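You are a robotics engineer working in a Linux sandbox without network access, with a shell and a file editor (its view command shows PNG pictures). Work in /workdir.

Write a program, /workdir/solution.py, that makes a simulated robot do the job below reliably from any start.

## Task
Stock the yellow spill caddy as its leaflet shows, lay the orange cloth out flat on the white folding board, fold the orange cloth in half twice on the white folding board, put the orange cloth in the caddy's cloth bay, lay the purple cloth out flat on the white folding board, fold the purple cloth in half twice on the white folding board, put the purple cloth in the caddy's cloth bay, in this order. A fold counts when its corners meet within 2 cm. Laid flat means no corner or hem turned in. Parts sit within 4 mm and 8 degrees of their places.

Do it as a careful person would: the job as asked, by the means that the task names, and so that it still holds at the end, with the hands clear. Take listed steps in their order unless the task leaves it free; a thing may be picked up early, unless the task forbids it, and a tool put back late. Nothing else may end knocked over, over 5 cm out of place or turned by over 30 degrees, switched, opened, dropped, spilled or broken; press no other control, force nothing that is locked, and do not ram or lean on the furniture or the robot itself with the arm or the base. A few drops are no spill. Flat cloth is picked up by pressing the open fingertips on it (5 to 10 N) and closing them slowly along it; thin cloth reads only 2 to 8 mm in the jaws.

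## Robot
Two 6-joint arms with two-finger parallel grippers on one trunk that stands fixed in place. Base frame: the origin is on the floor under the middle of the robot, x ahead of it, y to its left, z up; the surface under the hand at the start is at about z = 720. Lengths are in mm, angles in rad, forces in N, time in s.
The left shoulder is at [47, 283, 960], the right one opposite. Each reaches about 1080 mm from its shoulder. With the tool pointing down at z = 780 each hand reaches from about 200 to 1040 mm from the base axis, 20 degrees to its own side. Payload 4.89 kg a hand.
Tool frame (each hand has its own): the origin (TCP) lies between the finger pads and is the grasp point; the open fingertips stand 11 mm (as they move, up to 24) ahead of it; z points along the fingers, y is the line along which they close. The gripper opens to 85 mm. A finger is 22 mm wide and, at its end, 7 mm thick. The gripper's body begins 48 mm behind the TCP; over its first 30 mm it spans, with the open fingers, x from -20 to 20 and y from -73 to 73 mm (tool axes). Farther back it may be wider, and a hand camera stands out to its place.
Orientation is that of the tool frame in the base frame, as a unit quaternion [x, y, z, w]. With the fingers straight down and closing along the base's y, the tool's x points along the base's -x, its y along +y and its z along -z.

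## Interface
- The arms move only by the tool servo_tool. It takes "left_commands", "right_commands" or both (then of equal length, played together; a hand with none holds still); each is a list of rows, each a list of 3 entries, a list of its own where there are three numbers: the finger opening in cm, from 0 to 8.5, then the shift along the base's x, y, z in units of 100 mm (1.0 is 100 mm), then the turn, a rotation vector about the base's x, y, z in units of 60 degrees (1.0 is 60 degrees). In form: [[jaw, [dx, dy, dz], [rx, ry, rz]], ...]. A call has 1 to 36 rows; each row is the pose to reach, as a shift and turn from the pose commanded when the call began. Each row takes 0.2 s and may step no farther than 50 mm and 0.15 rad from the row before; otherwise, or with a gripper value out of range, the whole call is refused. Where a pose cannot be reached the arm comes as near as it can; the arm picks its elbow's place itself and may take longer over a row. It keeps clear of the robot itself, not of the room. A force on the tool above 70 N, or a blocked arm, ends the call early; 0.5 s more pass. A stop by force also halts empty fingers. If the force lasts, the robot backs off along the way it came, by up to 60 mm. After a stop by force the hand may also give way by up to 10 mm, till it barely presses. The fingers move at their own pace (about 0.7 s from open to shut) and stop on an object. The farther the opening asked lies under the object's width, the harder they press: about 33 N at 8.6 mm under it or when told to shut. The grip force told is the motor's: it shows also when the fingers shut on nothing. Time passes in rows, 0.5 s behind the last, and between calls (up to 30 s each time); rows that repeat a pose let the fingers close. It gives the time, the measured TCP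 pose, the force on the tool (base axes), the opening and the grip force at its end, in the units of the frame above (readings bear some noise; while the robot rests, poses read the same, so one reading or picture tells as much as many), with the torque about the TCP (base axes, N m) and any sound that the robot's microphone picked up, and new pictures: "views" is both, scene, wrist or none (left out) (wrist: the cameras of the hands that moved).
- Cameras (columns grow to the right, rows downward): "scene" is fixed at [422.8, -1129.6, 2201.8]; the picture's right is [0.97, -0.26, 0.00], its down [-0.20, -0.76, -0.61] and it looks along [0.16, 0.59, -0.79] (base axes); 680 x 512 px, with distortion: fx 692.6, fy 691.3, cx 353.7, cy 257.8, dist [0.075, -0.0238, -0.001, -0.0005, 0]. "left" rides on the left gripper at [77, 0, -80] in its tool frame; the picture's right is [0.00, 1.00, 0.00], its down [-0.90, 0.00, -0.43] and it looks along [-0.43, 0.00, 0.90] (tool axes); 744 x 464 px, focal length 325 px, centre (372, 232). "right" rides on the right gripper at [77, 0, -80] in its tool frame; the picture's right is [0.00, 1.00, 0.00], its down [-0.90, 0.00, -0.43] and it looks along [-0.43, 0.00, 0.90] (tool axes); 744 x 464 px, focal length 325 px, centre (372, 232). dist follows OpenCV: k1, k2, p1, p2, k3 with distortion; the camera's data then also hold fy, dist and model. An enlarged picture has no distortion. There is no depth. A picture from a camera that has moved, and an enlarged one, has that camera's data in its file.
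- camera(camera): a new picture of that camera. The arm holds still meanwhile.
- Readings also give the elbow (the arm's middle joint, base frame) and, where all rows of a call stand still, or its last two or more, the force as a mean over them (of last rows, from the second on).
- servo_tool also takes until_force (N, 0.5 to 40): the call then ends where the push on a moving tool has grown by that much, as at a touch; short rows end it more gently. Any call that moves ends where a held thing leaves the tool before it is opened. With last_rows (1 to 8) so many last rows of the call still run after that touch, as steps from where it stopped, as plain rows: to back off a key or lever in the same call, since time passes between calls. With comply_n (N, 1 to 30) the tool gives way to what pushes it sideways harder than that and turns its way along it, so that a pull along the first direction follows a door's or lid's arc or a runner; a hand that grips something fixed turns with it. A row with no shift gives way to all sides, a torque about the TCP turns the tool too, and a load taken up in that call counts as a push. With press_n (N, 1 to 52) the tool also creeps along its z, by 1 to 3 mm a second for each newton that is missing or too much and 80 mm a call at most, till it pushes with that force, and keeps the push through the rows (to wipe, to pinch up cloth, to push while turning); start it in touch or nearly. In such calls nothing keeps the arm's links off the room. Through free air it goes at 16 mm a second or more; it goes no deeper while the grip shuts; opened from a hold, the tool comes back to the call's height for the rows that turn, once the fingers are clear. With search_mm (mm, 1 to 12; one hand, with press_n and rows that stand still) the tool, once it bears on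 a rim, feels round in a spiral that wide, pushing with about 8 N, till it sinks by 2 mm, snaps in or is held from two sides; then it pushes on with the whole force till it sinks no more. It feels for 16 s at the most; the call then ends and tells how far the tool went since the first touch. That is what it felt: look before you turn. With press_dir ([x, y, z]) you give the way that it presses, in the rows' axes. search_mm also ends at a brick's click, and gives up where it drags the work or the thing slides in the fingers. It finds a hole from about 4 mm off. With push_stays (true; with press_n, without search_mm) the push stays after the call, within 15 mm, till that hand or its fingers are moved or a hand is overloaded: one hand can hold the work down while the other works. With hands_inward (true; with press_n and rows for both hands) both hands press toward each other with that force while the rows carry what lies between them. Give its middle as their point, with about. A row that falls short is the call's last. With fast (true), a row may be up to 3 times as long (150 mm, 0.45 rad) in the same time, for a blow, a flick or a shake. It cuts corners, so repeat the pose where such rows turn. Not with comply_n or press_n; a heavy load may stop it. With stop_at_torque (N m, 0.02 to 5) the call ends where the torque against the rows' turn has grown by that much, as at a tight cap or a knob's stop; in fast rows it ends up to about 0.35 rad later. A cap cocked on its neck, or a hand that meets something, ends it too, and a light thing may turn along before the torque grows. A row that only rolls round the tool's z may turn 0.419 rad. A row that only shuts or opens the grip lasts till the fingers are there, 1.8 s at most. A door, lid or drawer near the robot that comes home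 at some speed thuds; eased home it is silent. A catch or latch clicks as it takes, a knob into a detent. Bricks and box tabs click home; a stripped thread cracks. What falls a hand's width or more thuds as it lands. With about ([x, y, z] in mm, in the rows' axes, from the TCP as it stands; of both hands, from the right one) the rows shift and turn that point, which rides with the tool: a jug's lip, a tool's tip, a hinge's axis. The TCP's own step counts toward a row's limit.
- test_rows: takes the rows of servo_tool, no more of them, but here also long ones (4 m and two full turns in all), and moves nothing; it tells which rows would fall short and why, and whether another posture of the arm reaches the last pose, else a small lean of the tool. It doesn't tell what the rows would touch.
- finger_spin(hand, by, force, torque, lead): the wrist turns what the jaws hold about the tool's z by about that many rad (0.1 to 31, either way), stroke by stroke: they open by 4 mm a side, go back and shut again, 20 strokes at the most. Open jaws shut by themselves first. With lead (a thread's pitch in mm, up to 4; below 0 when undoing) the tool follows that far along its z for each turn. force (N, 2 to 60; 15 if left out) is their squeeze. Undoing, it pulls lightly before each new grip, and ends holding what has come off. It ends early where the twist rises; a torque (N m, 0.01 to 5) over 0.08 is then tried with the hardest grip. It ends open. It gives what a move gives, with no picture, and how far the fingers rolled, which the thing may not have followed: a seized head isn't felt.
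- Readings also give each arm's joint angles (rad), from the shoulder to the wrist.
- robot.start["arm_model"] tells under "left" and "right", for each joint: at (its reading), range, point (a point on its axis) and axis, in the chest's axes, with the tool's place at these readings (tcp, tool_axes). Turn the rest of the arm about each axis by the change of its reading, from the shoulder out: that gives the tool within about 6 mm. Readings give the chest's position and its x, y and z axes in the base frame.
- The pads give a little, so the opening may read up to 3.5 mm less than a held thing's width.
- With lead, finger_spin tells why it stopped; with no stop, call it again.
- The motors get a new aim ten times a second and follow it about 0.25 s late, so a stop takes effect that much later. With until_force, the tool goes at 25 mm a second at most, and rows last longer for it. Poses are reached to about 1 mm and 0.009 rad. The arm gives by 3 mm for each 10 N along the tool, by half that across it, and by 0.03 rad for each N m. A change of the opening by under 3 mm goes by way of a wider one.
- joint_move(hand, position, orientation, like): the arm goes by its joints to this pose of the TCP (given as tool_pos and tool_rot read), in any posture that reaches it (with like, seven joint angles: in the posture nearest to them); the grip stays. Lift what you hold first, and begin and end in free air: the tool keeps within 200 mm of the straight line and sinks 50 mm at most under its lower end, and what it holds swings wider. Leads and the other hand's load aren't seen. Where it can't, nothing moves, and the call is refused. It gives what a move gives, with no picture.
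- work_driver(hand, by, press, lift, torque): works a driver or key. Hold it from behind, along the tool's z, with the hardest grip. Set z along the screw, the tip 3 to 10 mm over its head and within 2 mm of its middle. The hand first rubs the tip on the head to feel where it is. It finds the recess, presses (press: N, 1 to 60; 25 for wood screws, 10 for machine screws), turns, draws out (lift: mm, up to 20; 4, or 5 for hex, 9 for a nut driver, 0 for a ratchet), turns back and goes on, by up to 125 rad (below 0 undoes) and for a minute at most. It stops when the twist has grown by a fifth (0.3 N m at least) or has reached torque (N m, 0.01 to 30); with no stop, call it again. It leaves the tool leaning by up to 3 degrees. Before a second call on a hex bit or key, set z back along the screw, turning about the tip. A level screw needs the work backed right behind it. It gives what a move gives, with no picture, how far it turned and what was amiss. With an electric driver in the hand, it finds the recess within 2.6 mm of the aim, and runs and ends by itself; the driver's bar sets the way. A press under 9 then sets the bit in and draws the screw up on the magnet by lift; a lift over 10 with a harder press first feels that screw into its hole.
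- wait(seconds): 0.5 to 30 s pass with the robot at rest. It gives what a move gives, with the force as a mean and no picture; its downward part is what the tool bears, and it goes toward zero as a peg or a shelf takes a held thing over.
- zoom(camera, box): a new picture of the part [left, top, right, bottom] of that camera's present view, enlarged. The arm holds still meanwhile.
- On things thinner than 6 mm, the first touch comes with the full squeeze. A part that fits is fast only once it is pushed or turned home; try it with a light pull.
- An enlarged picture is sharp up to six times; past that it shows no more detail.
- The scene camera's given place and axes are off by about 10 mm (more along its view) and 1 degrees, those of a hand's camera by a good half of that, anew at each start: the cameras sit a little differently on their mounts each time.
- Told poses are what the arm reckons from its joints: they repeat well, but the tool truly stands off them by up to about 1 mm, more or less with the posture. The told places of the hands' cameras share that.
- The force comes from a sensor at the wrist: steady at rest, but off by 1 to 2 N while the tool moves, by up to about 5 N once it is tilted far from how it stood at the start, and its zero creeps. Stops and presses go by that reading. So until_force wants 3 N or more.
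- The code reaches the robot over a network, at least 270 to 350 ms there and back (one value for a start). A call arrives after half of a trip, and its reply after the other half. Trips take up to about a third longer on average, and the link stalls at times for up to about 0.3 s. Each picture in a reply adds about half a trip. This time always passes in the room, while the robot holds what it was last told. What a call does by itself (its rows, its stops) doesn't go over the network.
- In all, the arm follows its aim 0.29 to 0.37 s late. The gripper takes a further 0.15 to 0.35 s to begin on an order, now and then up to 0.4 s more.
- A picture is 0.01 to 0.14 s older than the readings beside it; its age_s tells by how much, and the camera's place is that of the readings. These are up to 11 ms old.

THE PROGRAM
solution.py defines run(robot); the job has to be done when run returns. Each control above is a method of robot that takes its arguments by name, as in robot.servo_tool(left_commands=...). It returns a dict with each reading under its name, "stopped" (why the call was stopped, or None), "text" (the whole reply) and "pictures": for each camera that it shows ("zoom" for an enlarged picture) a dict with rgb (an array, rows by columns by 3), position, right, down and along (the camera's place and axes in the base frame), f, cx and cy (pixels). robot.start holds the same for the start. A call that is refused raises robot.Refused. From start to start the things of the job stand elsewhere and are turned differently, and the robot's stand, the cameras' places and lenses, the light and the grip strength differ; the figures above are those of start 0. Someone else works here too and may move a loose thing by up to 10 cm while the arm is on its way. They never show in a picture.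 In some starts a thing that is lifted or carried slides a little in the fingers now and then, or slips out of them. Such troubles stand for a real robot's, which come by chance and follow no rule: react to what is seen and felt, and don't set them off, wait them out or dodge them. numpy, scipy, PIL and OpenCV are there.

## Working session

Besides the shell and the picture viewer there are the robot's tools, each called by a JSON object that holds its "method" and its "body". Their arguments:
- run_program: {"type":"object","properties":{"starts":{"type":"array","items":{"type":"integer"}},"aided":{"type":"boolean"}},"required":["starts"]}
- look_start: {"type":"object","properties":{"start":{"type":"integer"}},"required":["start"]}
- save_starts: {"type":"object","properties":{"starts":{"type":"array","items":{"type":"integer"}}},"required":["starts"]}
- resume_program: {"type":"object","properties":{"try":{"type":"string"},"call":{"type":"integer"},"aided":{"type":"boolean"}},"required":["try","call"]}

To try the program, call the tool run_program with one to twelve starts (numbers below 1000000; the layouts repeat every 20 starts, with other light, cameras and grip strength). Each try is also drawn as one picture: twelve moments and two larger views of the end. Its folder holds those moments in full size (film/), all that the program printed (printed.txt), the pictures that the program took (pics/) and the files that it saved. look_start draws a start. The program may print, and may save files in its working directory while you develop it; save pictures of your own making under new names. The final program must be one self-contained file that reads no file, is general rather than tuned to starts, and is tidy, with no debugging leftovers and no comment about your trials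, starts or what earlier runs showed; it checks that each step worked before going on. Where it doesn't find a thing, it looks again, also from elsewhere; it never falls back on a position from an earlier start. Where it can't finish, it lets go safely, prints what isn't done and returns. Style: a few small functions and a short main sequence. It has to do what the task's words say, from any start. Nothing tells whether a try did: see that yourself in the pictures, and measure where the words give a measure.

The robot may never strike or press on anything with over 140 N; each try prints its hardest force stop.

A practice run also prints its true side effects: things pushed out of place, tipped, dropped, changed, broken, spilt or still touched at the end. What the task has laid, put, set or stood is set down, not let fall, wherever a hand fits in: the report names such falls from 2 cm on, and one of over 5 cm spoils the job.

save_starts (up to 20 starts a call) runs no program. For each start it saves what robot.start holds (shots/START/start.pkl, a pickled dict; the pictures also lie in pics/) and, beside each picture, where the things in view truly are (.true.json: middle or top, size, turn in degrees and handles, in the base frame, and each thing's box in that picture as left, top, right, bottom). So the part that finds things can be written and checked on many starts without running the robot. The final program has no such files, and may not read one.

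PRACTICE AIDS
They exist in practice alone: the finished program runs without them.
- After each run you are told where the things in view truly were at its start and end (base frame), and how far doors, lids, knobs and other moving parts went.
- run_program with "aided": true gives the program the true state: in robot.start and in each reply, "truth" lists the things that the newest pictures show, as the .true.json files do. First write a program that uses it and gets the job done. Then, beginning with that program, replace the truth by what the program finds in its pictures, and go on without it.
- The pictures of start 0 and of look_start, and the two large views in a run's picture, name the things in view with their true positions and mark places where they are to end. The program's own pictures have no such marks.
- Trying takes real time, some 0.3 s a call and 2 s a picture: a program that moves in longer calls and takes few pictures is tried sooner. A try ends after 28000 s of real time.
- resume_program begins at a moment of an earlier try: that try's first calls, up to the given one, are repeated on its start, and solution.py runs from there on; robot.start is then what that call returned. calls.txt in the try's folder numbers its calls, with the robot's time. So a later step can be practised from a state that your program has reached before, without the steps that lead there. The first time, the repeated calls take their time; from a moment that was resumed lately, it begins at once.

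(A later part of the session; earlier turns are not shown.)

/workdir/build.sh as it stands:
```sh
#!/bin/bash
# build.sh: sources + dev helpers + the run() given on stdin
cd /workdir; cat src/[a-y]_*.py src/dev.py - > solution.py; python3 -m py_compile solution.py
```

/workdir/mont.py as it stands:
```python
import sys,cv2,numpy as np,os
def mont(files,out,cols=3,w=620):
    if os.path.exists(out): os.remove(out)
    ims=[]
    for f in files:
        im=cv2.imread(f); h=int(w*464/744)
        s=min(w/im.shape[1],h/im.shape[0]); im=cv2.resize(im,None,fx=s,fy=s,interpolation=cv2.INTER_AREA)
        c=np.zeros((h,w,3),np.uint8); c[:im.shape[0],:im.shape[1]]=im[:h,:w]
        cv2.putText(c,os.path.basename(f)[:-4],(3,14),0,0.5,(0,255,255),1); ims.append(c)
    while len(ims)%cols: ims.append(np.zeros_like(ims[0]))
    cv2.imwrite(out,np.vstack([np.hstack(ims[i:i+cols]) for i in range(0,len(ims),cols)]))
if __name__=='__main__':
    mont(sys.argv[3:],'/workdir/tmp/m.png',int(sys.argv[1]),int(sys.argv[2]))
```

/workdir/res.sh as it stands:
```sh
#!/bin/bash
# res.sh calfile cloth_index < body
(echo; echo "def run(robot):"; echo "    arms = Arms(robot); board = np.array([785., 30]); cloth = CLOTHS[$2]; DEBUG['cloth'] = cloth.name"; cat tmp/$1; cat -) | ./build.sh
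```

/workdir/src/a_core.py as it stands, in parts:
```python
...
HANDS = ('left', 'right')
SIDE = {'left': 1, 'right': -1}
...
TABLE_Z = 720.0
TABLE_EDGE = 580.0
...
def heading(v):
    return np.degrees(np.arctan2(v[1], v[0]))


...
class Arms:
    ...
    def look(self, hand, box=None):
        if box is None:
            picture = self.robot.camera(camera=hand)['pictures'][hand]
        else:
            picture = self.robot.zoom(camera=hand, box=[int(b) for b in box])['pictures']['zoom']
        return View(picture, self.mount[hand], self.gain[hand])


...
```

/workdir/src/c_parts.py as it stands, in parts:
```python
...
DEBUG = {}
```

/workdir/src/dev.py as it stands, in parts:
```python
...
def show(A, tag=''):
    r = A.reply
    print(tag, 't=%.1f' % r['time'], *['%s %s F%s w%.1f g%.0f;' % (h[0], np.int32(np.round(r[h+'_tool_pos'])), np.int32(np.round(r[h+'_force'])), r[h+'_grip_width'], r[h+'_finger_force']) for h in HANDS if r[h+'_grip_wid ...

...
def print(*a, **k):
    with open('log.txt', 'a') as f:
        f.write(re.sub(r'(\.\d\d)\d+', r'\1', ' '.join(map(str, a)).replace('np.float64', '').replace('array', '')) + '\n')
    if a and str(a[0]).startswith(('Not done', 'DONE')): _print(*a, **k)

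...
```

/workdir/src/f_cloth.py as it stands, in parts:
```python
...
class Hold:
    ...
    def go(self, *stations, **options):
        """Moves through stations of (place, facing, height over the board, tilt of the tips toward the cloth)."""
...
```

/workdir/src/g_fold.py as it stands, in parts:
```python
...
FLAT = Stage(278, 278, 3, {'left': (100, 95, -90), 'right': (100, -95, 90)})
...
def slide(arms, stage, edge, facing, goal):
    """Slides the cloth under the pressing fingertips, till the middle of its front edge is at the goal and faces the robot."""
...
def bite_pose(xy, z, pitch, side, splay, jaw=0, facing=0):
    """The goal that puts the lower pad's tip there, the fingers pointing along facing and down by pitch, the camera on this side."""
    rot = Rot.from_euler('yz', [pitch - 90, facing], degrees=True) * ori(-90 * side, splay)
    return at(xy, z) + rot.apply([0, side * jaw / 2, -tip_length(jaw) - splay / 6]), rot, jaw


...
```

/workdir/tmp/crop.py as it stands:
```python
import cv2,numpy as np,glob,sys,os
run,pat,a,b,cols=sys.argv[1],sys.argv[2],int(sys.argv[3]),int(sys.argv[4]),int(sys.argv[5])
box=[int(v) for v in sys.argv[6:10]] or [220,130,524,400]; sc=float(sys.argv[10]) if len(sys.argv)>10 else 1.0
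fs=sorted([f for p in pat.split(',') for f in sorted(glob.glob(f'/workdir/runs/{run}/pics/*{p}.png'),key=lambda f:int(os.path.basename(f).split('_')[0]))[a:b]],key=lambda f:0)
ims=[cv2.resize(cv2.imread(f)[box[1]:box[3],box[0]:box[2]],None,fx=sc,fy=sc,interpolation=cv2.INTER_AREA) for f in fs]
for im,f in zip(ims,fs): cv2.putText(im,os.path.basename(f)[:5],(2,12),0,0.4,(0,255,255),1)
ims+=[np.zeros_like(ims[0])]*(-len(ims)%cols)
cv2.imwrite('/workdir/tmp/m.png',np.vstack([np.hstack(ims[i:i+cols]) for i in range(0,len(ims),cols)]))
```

{"method": "resume_program", "body": {"try": "044_start0", "call": 104, "aided": true}}

```text
start 0: the program ran to its end; ended at 290 s after 34 calls; force stops 0; side effects: none; picture: runs/062_start0/film.png
truly, at the start (base frame, mm): spill caddy middle [798.0, -406.0, 735.0], turned -102.0 degrees; granule shaker middle [936.0, -196.0, 772.0], turned -97.0 degrees; degreaser bottle middle [741.0, -199.0, 767.0], turned -84.0 degrees; glove tube middle [620.0, -204.0, 762.0], turned -105.0 degrees; waste bag tube middle [879.0, -211.0, 762.0], turned -90.0 degrees; test strip tube middle [834.0, -180.0, 755.0], turned -93.0 degrees; bag tie tube middle [692.0, -209.0, 757.0], turned -108.0 degrees; orange cloth middle [704.0, 321.0, 736.0], its own corners [[745.0, 402.0, 721.0], [621.0, 398.0, 721.0], [648.0, 230.0, 724.0], [787.0, 245.0, 747.0]], 34% lying open; white folding board top [785.0, 30.0, 723.0], turned -90.0 degrees; caddy's cloth bay top [805.0, -376.0, 724.0], turned -102.0 degrees; purple cloth middle [919.0, 318.0, 733.0], its own corners [[958.0, 425.0, 732.0], [866.0, 414.0, 721.0], [864.0, 229.0, 721.0], [1009.0, 255.0, 721.0]], 34% lying open
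truly, at the end (base frame, mm): spill caddy middle [798.0, -406.0, 735.0], turned -102.0 degrees; granule shaker middle [936.0, -196.0, 772.0], turned -97.0 degrees; degreaser bottle middle [741.0, -199.0, 767.0], turned -84.0 degrees; glove tube middle [620.0, -204.0, 762.0], turned -105.0 degrees; waste bag tube middle [879.0, -211.0, 762.0], turned -90.0 degrees; test strip tube middle [834.0, -180.0, 755.0], turned -93.0 degrees; bag tie tube middle [692.0, -209.0, 757.0], turned -108.0 degrees; orange cloth middle [699.0, 13.0, 725.0], its own corners [[839.0, -69.0, 726.0], [832.0, -64.0, 739.0], [561.0, -40.0, 725.0], [562.0, -41.0, 714.0]], 51% lying open; white folding board top [785.0, 30.0, 723.0], turned -90.0 degrees; caddy's cloth bay top [805.0, -376.0, 724.0], turned -102.0 degrees; purple cloth middle [919.0, 318.0, 733.0], its own corners [[958.0, 425.0, 732.0], [866.0, 414.0, 721.0], [864.0, 229.0, 721.0], [1009.0, 255.0, 721.0]], 34% lying open
```

```bash
cd /workdir; cut -c1-200 runs/062_start0/log.txt | grep -v "press t\|slid t"; python3 mont.py 3 400 $(ls runs/062_start0/pics/*zoom.png | tail -n +3)
```

```text
      true [[928, 171, 732], [653, 161, 726], [658, -116, 729], [930, -106, 724]] open 0.99 top 734.0 d [275 394 277 277 385 272]
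   rectangle? [266.5 275.6 272.8 276.7] 13.8 0.93
== seen 3 orange open 0.99 top 734.0 [272 275 277 277 385 394]
   front [ 659.6 -113.6  655.5  161.8]
      true [[834, 172, 731], [567, 168, 705], [561, -108, 711], [831, -104, 724]] open 0.95 top 733.0 d [268 392 276 276 380 270]
   rectangle? [258.5 275.1 262.5 271.6] 12.6 0.89
== seen 3 orange open 0.95 top 733.0 [268 270 276 276 380 392]
   front [ 559.7 -106.8  560.2  168. ]
   bitten t=237.7 l [555 148 729] F[-1  0  2] w9.7 g31; r [556 -87 731] F[-1 -1  7] w2.4 g33; 
   swung t=242.3 l [778 153 805] F[ 0 -1  0] w9.7 g31; r [771 -85 803] F[0 0 0] w2.4 g33; 
      true [[838, 171, 732], [772, 165, 798], [767, -106, 784], [824, -106, 724]] open 0.51 top 801.0 d [ 94 291 277 271 286  83]
   close look [832.9 172.2] [(([836.2, 168.4]), -141, 66, (0.5))]
   close look [ 826.1 -102.8] [(([ 822.2, -102.8]), 137, 85, (0.3))]
   landed t=245.6 l [820 151 760] F[ 1  0 -1] w9.7 g32; r [806 -86 761] F[0 0 2] w2.4 g33; 
   peek landed
      true [[840, 171, 732], [815, 163, 753], [801, -107, 742], [827, -105, 724]] open 0.49 top 760.0 d [ 34 281 276 271 270  32]
   FOLDED
      true [[839, 174, 726], [834, 167, 739], [842, -101, 730], [838, -103, 724]] open 0.51 top 740.0 d [ 16 275 277 268 270   7]
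   rectangle? [273.4 139.  286.4 132.7] 7.7 0.93
== seen 6 orange open 0.51 top 740.0 [  7  16 268 270 275 277]
   front [ 842.  -100.6  703.2 -118.6]
      true [[839, -69, 726], [832, -64, 739], [561, -40, 725], [562, -41, 714]] open 0.51 top 739.0 d [ 16 280 279 272 272  11]
   rectangle? [275.8 135.2 282.6 131.4] 8.0 0.94
== seen 6 orange open 0.51 top 739.0 [ 11  16 272 272 279 280]
   front [563.1 -38.7 557.3  97.7]
FAILED a pose was out of reach time: 289.9
left_tool_pos: [534.5, 82.8, 717.8]
left_tool_rot: [0.61, 0.55, 0.34, 0.44]
left_force: [-0.4, 0.0, 1.6]
left_torque: [0.11, 0.21, 0.09]
left_grip_width: 50.5
left_finger_force: 0.1
left_joint angles: [0.51, 1.23, 0.0, 2.09, 4.49, 1.89, -1.37]
left_elbow: [405.1, 215.0, 1100.0]
right_tool_pos: [533.0, -23.5, 721.9]
right_tool_rot: [0.61, -0.55, 0.34, -0.43]
right_force: [-1.4, -1.1, 2.3]
right_torque: [-0.02, 0.22, 0.07]
right_grip_width: 50.5
right_finger_force: 0.0
right_joint angles: [0.64, 1.19, 0.0, 1.99, 4.32, 2.00, -1.31]
right_elbow: [370.9, -176.0, 1116.1]
right hand out of reach, approached as far as the arm can: row 22 (row 22: the arm would meet the other arm; short by 5.0 mm and 0.01 rad)
left joints allow a turn about the tool's z of: [1.57, -4.36]
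right joints allow a turn about the tool's z of: [4.36, -1.74]
chest position: [0.0, 0.1, 960.0]
chest axes: [[1.0, 0.0, -0.00], [0.0, 1.0, 0.0], [0.00, 0.0, 1.0]]
```

View /workdir/tmp/m.png

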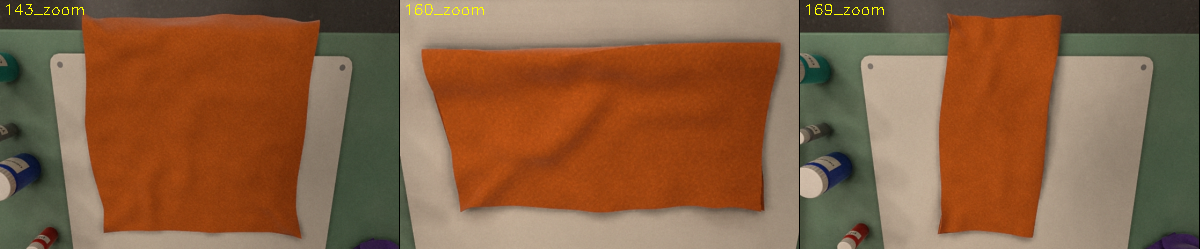

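```bash
cd /workdir && python3 tmp/crop.py 062_start0 left,right 2 5 3 250 170 494 350 1.9; cat > tmp/t2.txt <<'E'
    def rows(h, poses): return [[j / 10, ((p - arms.pos[h]) / 100).tolist(), ((r * arms.rot[h].inv()).as_rotvec(degrees=True) / 60).tolist()] for p, r, j in poses]
    arms.go({h: bite_pose([560, 30 + 120 * SIDE[h]], 860, 60, SIDE[h], 10, 50) for h in HANDS})
    for splay in (9, 12, 15, 18, 22):
        for pitch in (22, 30):
            way = ((560, 840, 70), (525, 740, 32), (545, 686, pitch), (577, 686, pitch), (577, 720, pitch), (620, 800, 55), (695, 840, 80), (815, 745, 102))
            r = robot.test_rows(**{h + '_commands': rows(h, [bite_pose([x, 30 + 49 * SIDE[h]], z, p, SIDE[h], splay, 50) for x, z, p in way]) for h in HANDS})
            print(splay, pitch, r['text'][:420].replace('\n', ' | '))
E
./res.sh cal0.txt 0 < tmp/t2.txt
```

```text
(no output)
```

View /workdir/tmp/m.png

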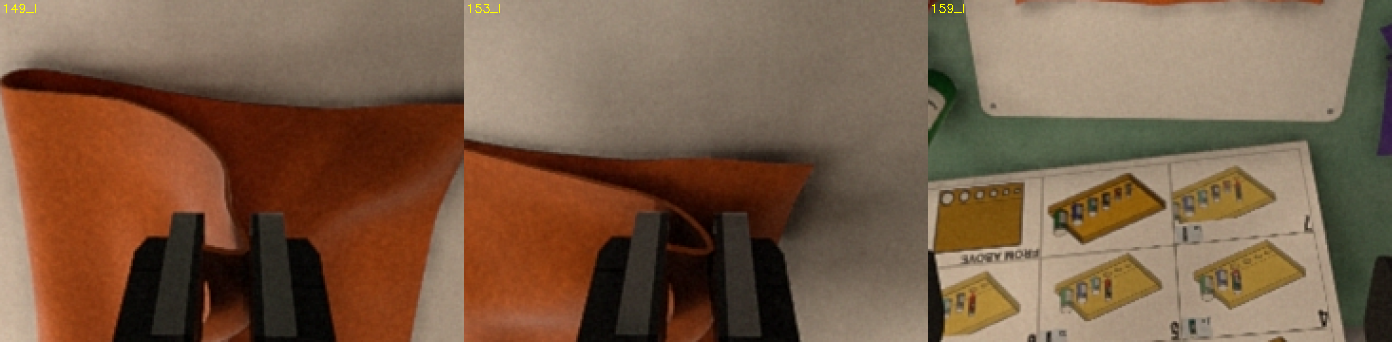

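{"method": "resume_program", "body": {"try": "044_start0", "call": 104, "aided": true}}

```text
start 0: the program ran to its end; ended at 210 s after 11 calls; force stops 0; side effects: none; picture: runs/063_start0/film.png
truly, at the start (base frame, mm): spill caddy middle [798.0, -406.0, 735.0], turned -102.0 degrees; granule shaker middle [936.0, -196.0, 772.0], turned -97.0 degrees; degreaser bottle middle [741.0, -199.0, 767.0], turned -84.0 degrees; glove tube middle [620.0, -204.0, 762.0], turned -105.0 degrees; waste bag tube middle [879.0, -211.0, 762.0], turned -90.0 degrees; test strip tube middle [834.0, -180.0, 755.0], turned -93.0 degrees; bag tie tube middle [692.0, -209.0, 757.0], turned -108.0 degrees; orange cloth middle [704.0, 321.0, 736.0], its own corners [[745.0, 402.0, 721.0], [621.0, 398.0, 721.0], [648.0, 230.0, 724.0], [787.0, 245.0, 747.0]], 34% lying open; white folding board top [785.0, 30.0, 723.0], turned -90.0 degrees; caddy's cloth bay top [805.0, -376.0, 724.0], turned -102.0 degrees; purple cloth middle [919.0, 318.0, 733.0], its own corners [[958.0, 425.0, 732.0], [866.0, 414.0, 721.0], [864.0, 229.0, 721.0], [1009.0, 255.0, 721.0]], 34% lying open
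truly, at the end (base frame, mm): spill caddy middle [798.0, -406.0, 735.0], turned -102.0 degrees; granule shaker middle [936.0, -196.0, 772.0], turned -97.0 degrees; degreaser bottle middle [741.0, -199.0, 767.0], turned -84.0 degrees; glove tube middle [620.0, -204.0, 762.0], turned -105.0 degrees; waste bag tube middle [879.0, -211.0, 762.0], turned -90.0 degrees; test strip tube middle [834.0, -180.0, 755.0], turned -93.0 degrees; bag tie tube middle [692.0, -209.0, 757.0], turned -108.0 degrees; orange cloth middle [789.0, 22.0, 725.0], its own corners [[928.0, 171.0, 732.0], [653.0, 161.0, 726.0], [658.0, -116.0, 729.0], [930.0, -106.0, 724.0]], 99% lying open; white folding board top [785.0, 30.0, 723.0], turned -90.0 degrees; caddy's cloth bay top [805.0, -376.0, 724.0], turned -102.0 degrees; purple cloth middle [919.0, 318.0, 733.0], its own corners [[958.0, 425.0, 732.0], [866.0, 414.0, 721.0], [864.0, 229.0, 721.0], [1009.0, 255.0, 721.0]], 34% lying open
```

```bash
cd /workdir && cut -c1-330 runs/063_start0/log.txt
```

```text
9 22 right hand would fall short: row 3 (row 3: the arm would meet the other arm; short by 4.0 mm and 0.01 rad; another posture of the arm reaches the last pose)
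9 30 every row is in reach
12 22 every row is in reach
12 30 every row is in reach
15 22 every row is in reach
15 30 every row is in reach
18 22 every row is in reach
18 30 every row is in reach
22 22 every row is in reach
22 30 every row is in reach
```

```bash
cd /workdir && cat > tmp/t3.txt <<'E'
    def corners():
        arms.look('left'); return np.array(DEBUG['true']['own_corners'])
    def follow(*way, **options):
        arms.go({h: [bite_pose([TABLE_EDGE - out, Y[h]], TABLE_Z + z, pitch, SIDE[h], 0, jaw) for out, z, pitch, jaw in way] for h in HANDS}, **options)
    def shut(z, out=2.5): follow(*((out, z, 22, jaw) for jaw in (42, 34, 26, 18, 10, 0)), hold=2)
    try:
        t = corners()
        slide(arms, FLAT, t[1:3, :2].mean(axis=0), heading(t[1] - t[2]) - 90, np.array([580 - 13, 30]))
        t = corners(); Y = {'left': t[1, 1] - 19, 'right': t[2, 1] + 19}
        follow((20, 120, 70, 50), (55, 20, 32, 50), (35, -30, 22, 50), (2.5, -30, 22, 50), hold=1)
        for pull in (4, 4, 0):
            print('---'); arms.look('left'); arms.look('right')
            follow((2.5, -8, 22, 50), (3.5, -2, 22, 50), (2.5, 4, 22, 50), step=6, hold=1)
            show(arms, 'scooped'); arms.look('left'); arms.look('right')
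            shut(4); show(arms, 'shut'); arms.look('left'); arms.look('right')
            if pull:
                follow((2.5 + pull, 3, 22, 0), hold=1)
                follow((2.5 + pull, -5, 22, 20), (2.5 + pull, -30, 22, 50), (2.5, -30, 22, 50), step=8, hold=2)
        print('deepen')
        follow((12, 3, 22, 0), step=6, hold=1); follow((12, 1, 22, 7), hold=3); follow((2.5, 3, 22, 7), step=4, hold=1); follow((2.5, 4, 22, 0), hold=3)
        show(arms, 'deep'); arms.look('left'); arms.look('right')
    except (Failed, robot.Refused) as e:
        print('FAILED', e, arms.reply['text'])
E
./res.sh cal0.txt 0 < tmp/t3.txt
```

```text
(no output)
```

{"method": "resume_program", "body": {"try": "044_start0", "call": 104, "aided": true}}

```text
start 0: the program ran to its end; ended at 259 s after 41 calls; force stops 0; side effects: sk orange is still touched; picture: runs/064_start0/film.png
truly, at the start (base frame, mm): spill caddy middle [798.0, -406.0, 735.0], turned -102.0 degrees; granule shaker middle [936.0, -196.0, 772.0], turned -97.0 degrees; degreaser bottle middle [741.0, -199.0, 767.0], turned -84.0 degrees; glove tube middle [620.0, -204.0, 762.0], turned -105.0 degrees; waste bag tube middle [879.0, -211.0, 762.0], turned -90.0 degrees; test strip tube middle [834.0, -180.0, 755.0], turned -93.0 degrees; bag tie tube middle [692.0, -209.0, 757.0], turned -108.0 degrees; orange cloth middle [704.0, 321.0, 736.0], its own corners [[745.0, 402.0, 721.0], [621.0, 398.0, 721.0], [648.0, 230.0, 724.0], [787.0, 245.0, 747.0]], 34% lying open; white folding board top [785.0, 30.0, 723.0], turned -90.0 degrees; caddy's cloth bay top [805.0, -376.0, 724.0], turned -102.0 degrees; purple cloth middle [919.0, 318.0, 733.0], its own corners [[958.0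, 425.0, 732.0], [866.0, 414.0, 721.0], [864.0, 229.0, 721.0], [1009.0, 255.0, 721.0]], 34% lying open
truly, at the end (base frame, mm): spill caddy middle [798.0, -406.0, 735.0], turned -102.0 degrees; granule shaker middle [936.0, -196.0, 772.0], turned -97.0 degrees; degreaser bottle middle [741.0, -199.0, 767.0], turned -84.0 degrees; glove tube middle [620.0, -204.0, 762.0], turned -105.0 degrees; waste bag tube middle [879.0, -211.0, 762.0], turned -90.0 degrees; test strip tube middle [834.0, -180.0, 755.0], turned -93.0 degrees; bag tie tube middle [692.0, -209.0, 757.0], turned -108.0 degrees; orange cloth middle [685.0, 26.0, 724.0], its own corners [[826.0, 173.0, 730.0], [554.0, 161.0, 734.0], [552.0, -107.0, 735.0], [823.0, -106.0, 724.0]], 96% lying open; white folding board top [785.0, 30.0, 723.0], turned -90.0 degrees; caddy's cloth bay top [805.0, -376.0, 724.0], turned -102.0 degrees; purple cloth middle [919.0, 318.0, 733.0], its own corners [[958.0, 425.0, 732.0], [866.0, 414.0, 721.0], [864.0, 229.0, 721.0], [1009.0, 255.0, 721.0]], 34% lying open
```

```bash
cd /workdir; cut -c1-130 runs/064_start0/log.txt;  python3 tmp/crop.py 064_start0 left 2 12 5 270 170 474 320 1.3
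```

```text
      true [[928, 171, 732], [653, 161, 726], [658, -116, 729], [930, -106, 724]] open 0.99 top 734.0 d [275 394 277 277 385 272]
   press t=208.8 l [754 119 739] F[0 0 3] w72.4 g1; r [757 -71 740] F[0 0 2] w72.1 g0; 
   slid t=211.4 l [667 125 740] F[1 0 3] w72.4 g1; r [667 -65 740] F[1 0 4] w72.4 g1; 
      true [[842, 173, 731], [571, 168, 709], [567, -107, 721], [839, -104, 724]] open 0.97 top 733.0 d [272 393 277 275 382 272]
---
scooped t=221.2 l [568 148 754] F[-1 -1  2] w50.0 g0; r [568 -88 755] F[-1 -1  1] w50.0 g0; 
      true [[842, 173, 731], [570, 168, 732], [569, -108, 733], [839, -104, 724]] open 0.97 top 735.0 d [272 392 277 276 383 270]
shut t=224.8 l [555 150 733] F[-1  0  2] w1.6 g33; r [556 -88 732] F[-1 -1  2] w1.6 g33; 
      true [[842, 173, 731], [567, 167, 729], [568, -108, 728], [839, -104, 724]] open 0.97 top 733.0 d [275 392 277 275 384 271]
---
      true [[840, 173, 730], [565, 167, 712], [565, -108, 720], [837, -105, 724]] open 0.97 top 732.0 d [276 393 278 275 385 272]
scooped t=233.4 l [569 149 754] F[-1  0  2] w50.0 g0; r [568 -88 755] F[-1 -2  1] w49.7 g0; 
      true [[840, 173, 730], [565, 166, 732], [566, -109, 733], [837, -105, 724]] open 0.97 top 733.0 d [275 393 278 275 384 271]
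shut t=237.0 l [555 149 733] F[0 0 3] w1.6 g33; r [555 -87 734] F[-1 -2  2] w1.6 g33; 
      true [[840, 173, 730], [563, 165, 731], [565, -109, 730], [837, -105, 724]] open 0.98 top 732.0 d [277 394 278 274 385 272]
---
      true [[837, 173, 729], [563, 166, 710], [562, -109, 719], [834, -105, 724]] open 0.98 top 732.0 d [275 394 278 275 384 272]
scooped t=245.6 l [568 149 755] F[-1  0  2] w50.5 g0; r [568 -88 756] F[-1 -1  1] w50.0 g0; 
      true [[837, 173, 729], [562, 165, 735], [564, -110, 733], [834, -105, 724]] open 0.99 top 735.0 d [275 393 278 275 383 270]
shut t=249.3 l [556 149 733] F[-1  0  2] w1.9 g33; r [556 -87 732] F[-1 -2  2] w1.9 g32; 
      true [[837, 173, 729], [560, 165, 732], [563, -109, 729], [834, -105, 724]] open 0.99 top 732.0 d [277 393 278 274 385 271]
deepen
deep t=258.1 l [556 149 733] F[-1  0  2] w1.9 g20; r [555 -88 733] F[-2 -2  2] w1.9 g28; 
      true [[826, 173, 730], [554, 161, 734], [552, -107, 735], [823, -106, 724]] open 0.96 top 735.0 d [272 392 279 268 379 271]
```

View /workdir/tmp/m.png

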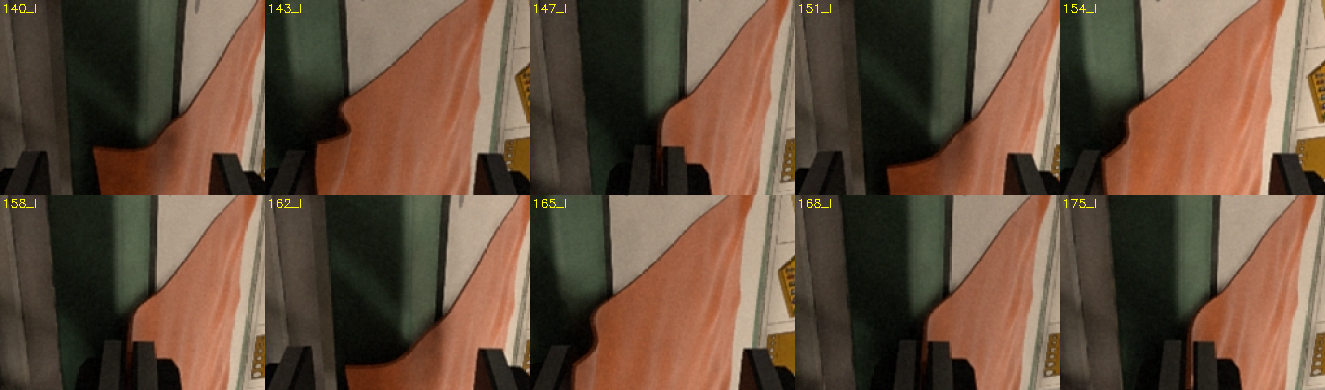

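```bash
cd /workdir && ls && wc -l src/*.py && cat src/a_core.py
```

```text
__pycache__
build.sh
last.sh
lastlog.sh
lib0.py
lib1.py
mont.py
mounts.py
off.py
old
pics
res.sh
runs
short.sh
shots
smoke.py
solution.py
src
start0
tmp
  252 src/a_core.py
   67 src/b_calib.py
  208 src/c_parts.py
  284 src/d_stock.py
   36 src/dev.py
  118 src/e_sight.py
  272 src/f_cloth.py
  178 src/g_fold.py
 1415 total
"""Stock the spill caddy, then flatten, fold and stow the orange and the purple cloth.

Lengths are in mm and angles in degrees, in the robot's base frame.
"""
from collections import namedtuple
from itertools import combinations, permutations, product

import cv2
import numpy as np
from scipy.ndimage import gaussian_filter1d, minimum_filter1d
from scipy.optimize import least_squares
from scipy.spatial.transform import Rotation as Rot

HANDS = ('left', 'right')
SIDE = {'left': 1, 'right': -1}
SHOULDER = {hand: np.array([60.0, 420 * SIDE[hand], 960]) for hand in HANDS}
TABLE_Z = 720.0
TABLE_EDGE = 580.0
BOARD_Z = 723.0
BOARD_SIZE = 360.0
DOT_RADIUS = 237.5
SAFE_Z = 875.0
UP = np.array([0.0, 0.0, 1.0])
CAMERA_AT = np.array([77.0, 0.0, -80.0])
CAMERA_ALONG = np.array([-0.43, 0.0, 0.903])


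class Failed(Exception):
    """A step did not do what it should."""


# ---------------------------------------------------------------- geometry

def unit(v):
    return np.asarray(v, float) / np.linalg.norm(v)


def heading(v):
    return np.degrees(np.arctan2(v[1], v[0]))


def toward(angle):
    return np.array([np.cos(np.radians(angle)), np.sin(np.radians(angle))])


def wrap(angle, period=360):
    return (angle + period / 2) % period - period / 2


def ramp(value, zero, one):
    return np.clip((value - zero) / (one - zero), 0, 1)


def at(xy, z):
    return np.array([xy[0], xy[1], z], float)


def spin(angle):
    return Rot.from_euler('z', angle, degrees=True)


def ori(yaw=0.0, lean=0.0):
    """Fingers down, the camera behind them as seen along yaw, the tips leaning ahead by lean."""
    return spin(yaw) * Rot.from_euler('y', 180 - lean, degrees=True)


def tip_length(jaw):
    """How far the fingertips stand ahead of the TCP at this opening."""
    return float(np.interp(jaw, [10, 25, 40, 60, 72, 85], [24, 23.7, 22.3, 18.5, 15.2, 10.7]))


def posture(hand, pos, rot):
    """How far the arm is stretched at this pose, and how far its last joint is rolled."""
    axis = rot.apply(UP)
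    wrist = np.asarray(pos) - 242 * axis - SHOULDER[hand]
    offset = np.degrees(np.arcsin(min(1, 134 / np.linalg.norm(wrist[:2]))))
    out = at(toward(heading(wrist) + SIDE[hand] * offset), 0)
    link = unit(np.cross(axis, np.cross(UP, out)))
    end = wrist - 100 * link
    return np.hypot(end @ out, end[2]), heading(-rot.inv().apply(link))


def in_reach(hand, pos, rot):
    stretch, roll = posture(hand, pos, rot)
    return stretch < 803 and abs(roll) < 171


def drawn_in(hand, pos, rot):
    """This position, or the nearest one toward the shoulder that does not overstretch the arm."""
    inward = at(unit(SHOULDER[hand][:2] - pos[:2]), 0)
    return next(p for p in pos + np.arange(0, 600, 3)[:, None] * inward if posture(hand, p, rot)[0] < 806)


def turn_of(hand, pos, rot):
    """The tool's swing from straight down and its yaw, counted so that it never passes the wrist's stop."""
    swing = Rot.align_vectors([rot.apply(UP)], [-UP])[0]
    pan = heading(pos - SHOULDER[hand]) + 10 * SIDE[hand]
    yaw = pan + wrap(heading((swing.inv() * rot).apply([-1, 0, 0])) - pan)
    return np.r_[swing.as_rotvec(degrees=True)[:2], yaw]


# ---------------------------------------------------------------- pictures

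class View:
    """A hand camera's picture, with its mount error and colour cast taken out."""

    def __init__(self, picture, mount=np.zeros(6), gain=np.ones(3)):
        told = np.array([picture['right'], picture['down'], picture['along']], float).T
        self.picture = picture
        self.centre = np.asarray(picture['position']) + told @ mount[:3]
        self.axes = told @ Rot.from_rotvec(mount[3:], degrees=True).as_matrix()
        self.lens = np.array([[picture['f'], 0, picture['cx'] - 0.5],
                              [0, picture['f'], picture['cy'] - 0.5], [0, 0, 1]])
        self.gain = gain

    def pixel(self, points):
        p = (np.asarray(points, float) - self.centre) @ self.axes @ self.lens.T
        return p[..., :2] / np.maximum(p[..., 2:], 1e-6)

    def point(self, pixels, z):
        """Where the rays through these pixels meet the level z."""
        pixels = np.asarray(pixels, float)
        rays = np.insert(pixels, 2, 1, axis=-1) @ np.linalg.inv(self.lens).T @ self.axes.T
        return self.centre + rays * (z - self.centre[2]) / rays[..., 2:]

    def shows(self, pixels):
        """Which pixels of a whole picture are inside it and clear of the open fingers."""
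        col, row = np.abs(pixels[..., 0] - 372), pixels[..., 1]
        return (col < 370) & (row > 1) & (row < np.where(col > 75, 265 + np.maximum(col - 190, 0) * 0.5, 430))

    def sample(self, points):
        """Colours (0 to 1, the board near 0.8) at a grid of points; black outside the picture."""
        px = self.pixel(points).astype(np.float32)
        rgb = cv2.remap(self.picture['rgb'].astype(np.float32), px[..., 0], px[..., 1], cv2.INTER_LINEAR)
        return rgb * (self.gain / 255).astype(np.float32)


class Plan:
    """A view redrawn from straight above on the level z; columns run along x, rows along y."""

    def __init__(self, view, centre, half, z, scale=1.0):
        self.scale = scale
        self.origin = np.asarray(centre[:2], float) - half
        steps = np.arange(0, 2 * half, scale)
        x, y = np.meshgrid(self.origin[0] + steps, self.origin[1] + steps)
        self.rgb = view.sample(np.dstack([x, y, np.full_like(x, z)]))

    def xy(self, pixels):
        return self.origin + np.asarray(pixels, float) * self.scale

    def px(self, xy):
        return (np.asarray(xy, float)[..., :2] - self.origin) / self.scale


def disc(radius):
    size = 2 * int(round(radius)) + 1
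    return cv2.getStructuringElement(cv2.MORPH_ELLIPSE, (size, size))


def outlines(mask):
    """Outer contours of a mask, the largest first."""
    found = cv2.findContours(mask.astype(np.uint8), cv2.RETR_EXTERNAL, cv2.CHAIN_APPROX_NONE)[0]
    return [c[:, 0] for c in sorted(found, key=cv2.contourArea, reverse=True)]


# ---------------------------------------------------------------- arms

class Arms:
    """Moves the hands to absolute poses and keeps the newest readings."""

    def __init__(self, robot):
        self.robot = robot
        self.note(robot.start)
        self.jaw = {h: 0.0 if self.read(h, 'finger_force') > 8 else min(85.0, self.width(h)) for h in HANDS}
        self.mount = {h: np.zeros(6) for h in HANDS}
        self.gain = {h: np.ones(3) for h in HANDS}

    def note(self, reply):
        self.reply = reply
        self.pos = {h: self.read(h, 'tool_pos') for h in HANDS}
        self.rot = {h: Rot.from_quat(self.read(h, 'tool_rot')) for h in HANDS}

    def read(self, hand, name):
        return np.array(self.reply[f'{hand}_{name}'], float)

    def width(self, hand):
        return float(self.read(hand, 'grip_width'))

    def play(self, paths, **options):
        """Plays one list of (position, rotation, opening) a hand; tells whether a touch ended it."""
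        for first in range(0, len(next(iter(paths.values()))), 36):
            rows = {h: path[first:first + 36] for h, path in paths.items()}
            commands = {f'{h}_commands': [[jaw / 10, ((pos - self.pos[h]) / 100).tolist(),
                                           ((rot * self.rot[h].inv()).as_rotvec(degrees=True) / 60).tolist()]
                                          for pos, rot, jaw in rows[h]] for h in rows}
            self.note(self.robot.servo_tool(**commands, **options))
            self.jaw.update({h: rows[h][-1][2] for h in rows})
            if 'out of reach' in self.reply['text']:
                raise Failed('a pose was out of reach')
            if self.reply['stopped']:
                if 'until_force' in options or 'search_mm' in options:
                    return True
                raise Failed(f"a move was stopped ({self.reply['stopped']})")
        return False

    def go(self, goals, step=40, hold=0, **options):
        """Moves through the goals: one (position, rotation, opening) a hand, or a list; None keeps."""
        goals = {h: g if isinstance(g, list) else [g] for h, g in goals.items()}
        paths = {h: [(self.pos[h], self.rot[h], self.jaw[h])] for h in goals}
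        for leg in zip(*goals.values()):
            starts, changes, jaws = {}, {}, {}
            for h, goal in zip(goals, leg):
                pos, rot, jaws[h] = (old if new is None else new for old, new in zip(paths[h][-1], goal))
                starts[h] = np.r_[paths[h][-1][0], turn_of(h, *paths[h][-1][:2])]
                changes[h] = np.r_[pos, turn_of(h, np.asarray(pos), rot)] - starts[h]
            count = 1 + int(max(max(np.linalg.norm(c[:3]) / step, np.linalg.norm(c[3:]) / 7) for c in changes.values()))
            for h in goals:
                for state in starts[h] + np.arange(1, count + 1)[:, None] / count * changes[h]:
                    rot = Rot.from_rotvec([*state[3:5], 0], degrees=True) * ori(state[5])
                    paths[h].append((drawn_in(h, state[:3], rot), rot, jaws[h]))
        return self.play({h: path[1:] + path[-1:] * hold for h, path in paths.items()}, **options)

    def look(self, hand, box=None):
        if box is None:
            picture = self.robot.camera(camera=hand)['pictures'][hand]
        else:
            picture = self.robot.zoom(camera=hand, box=[int(b) for b in box])['pictures']['zoom']
        return View(picture, self.mount[hand], self.gain[hand])


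def look_at(arms, hand, target, distance, yaw, lean, sight=CAMERA_ALONG):
    """Takes a picture with the target on this line of sight, leaning more if need be; an empty hand opens for it."""
    for more in range(0, 40, 4):
        rot = ori(yaw, lean + more)
        pos = np.asarray(target) - rot.apply(CAMERA_AT + distance * sight)
        if in_reach(hand, pos, rot):
            break
    arms.go({hand: (at(pos, max(pos[2], SAFE_Z)), rot, 85 if arms.jaw[hand] else 0)}, hold=1)
    return arms.look(hand)


def park(arms, *hands):
    """Takes the hands straight up and then out of the way."""
    arms.go({h: [(at(arms.pos[h], max(arms.pos[h][2], SAFE_Z + 20)), None, None),
                 ([600, 400 * SIDE[h], 980], ori(), 85)] for h in hands})


def make_way(arms, hand):
    """Parks the other hand, unless it is out of this one's way already."""
    other = HANDS[hand == 'left']
    if arms.pos[other][1] * SIDE[other] < 380 or arms.pos[other][0] > 620:
        park(arms, other)
```

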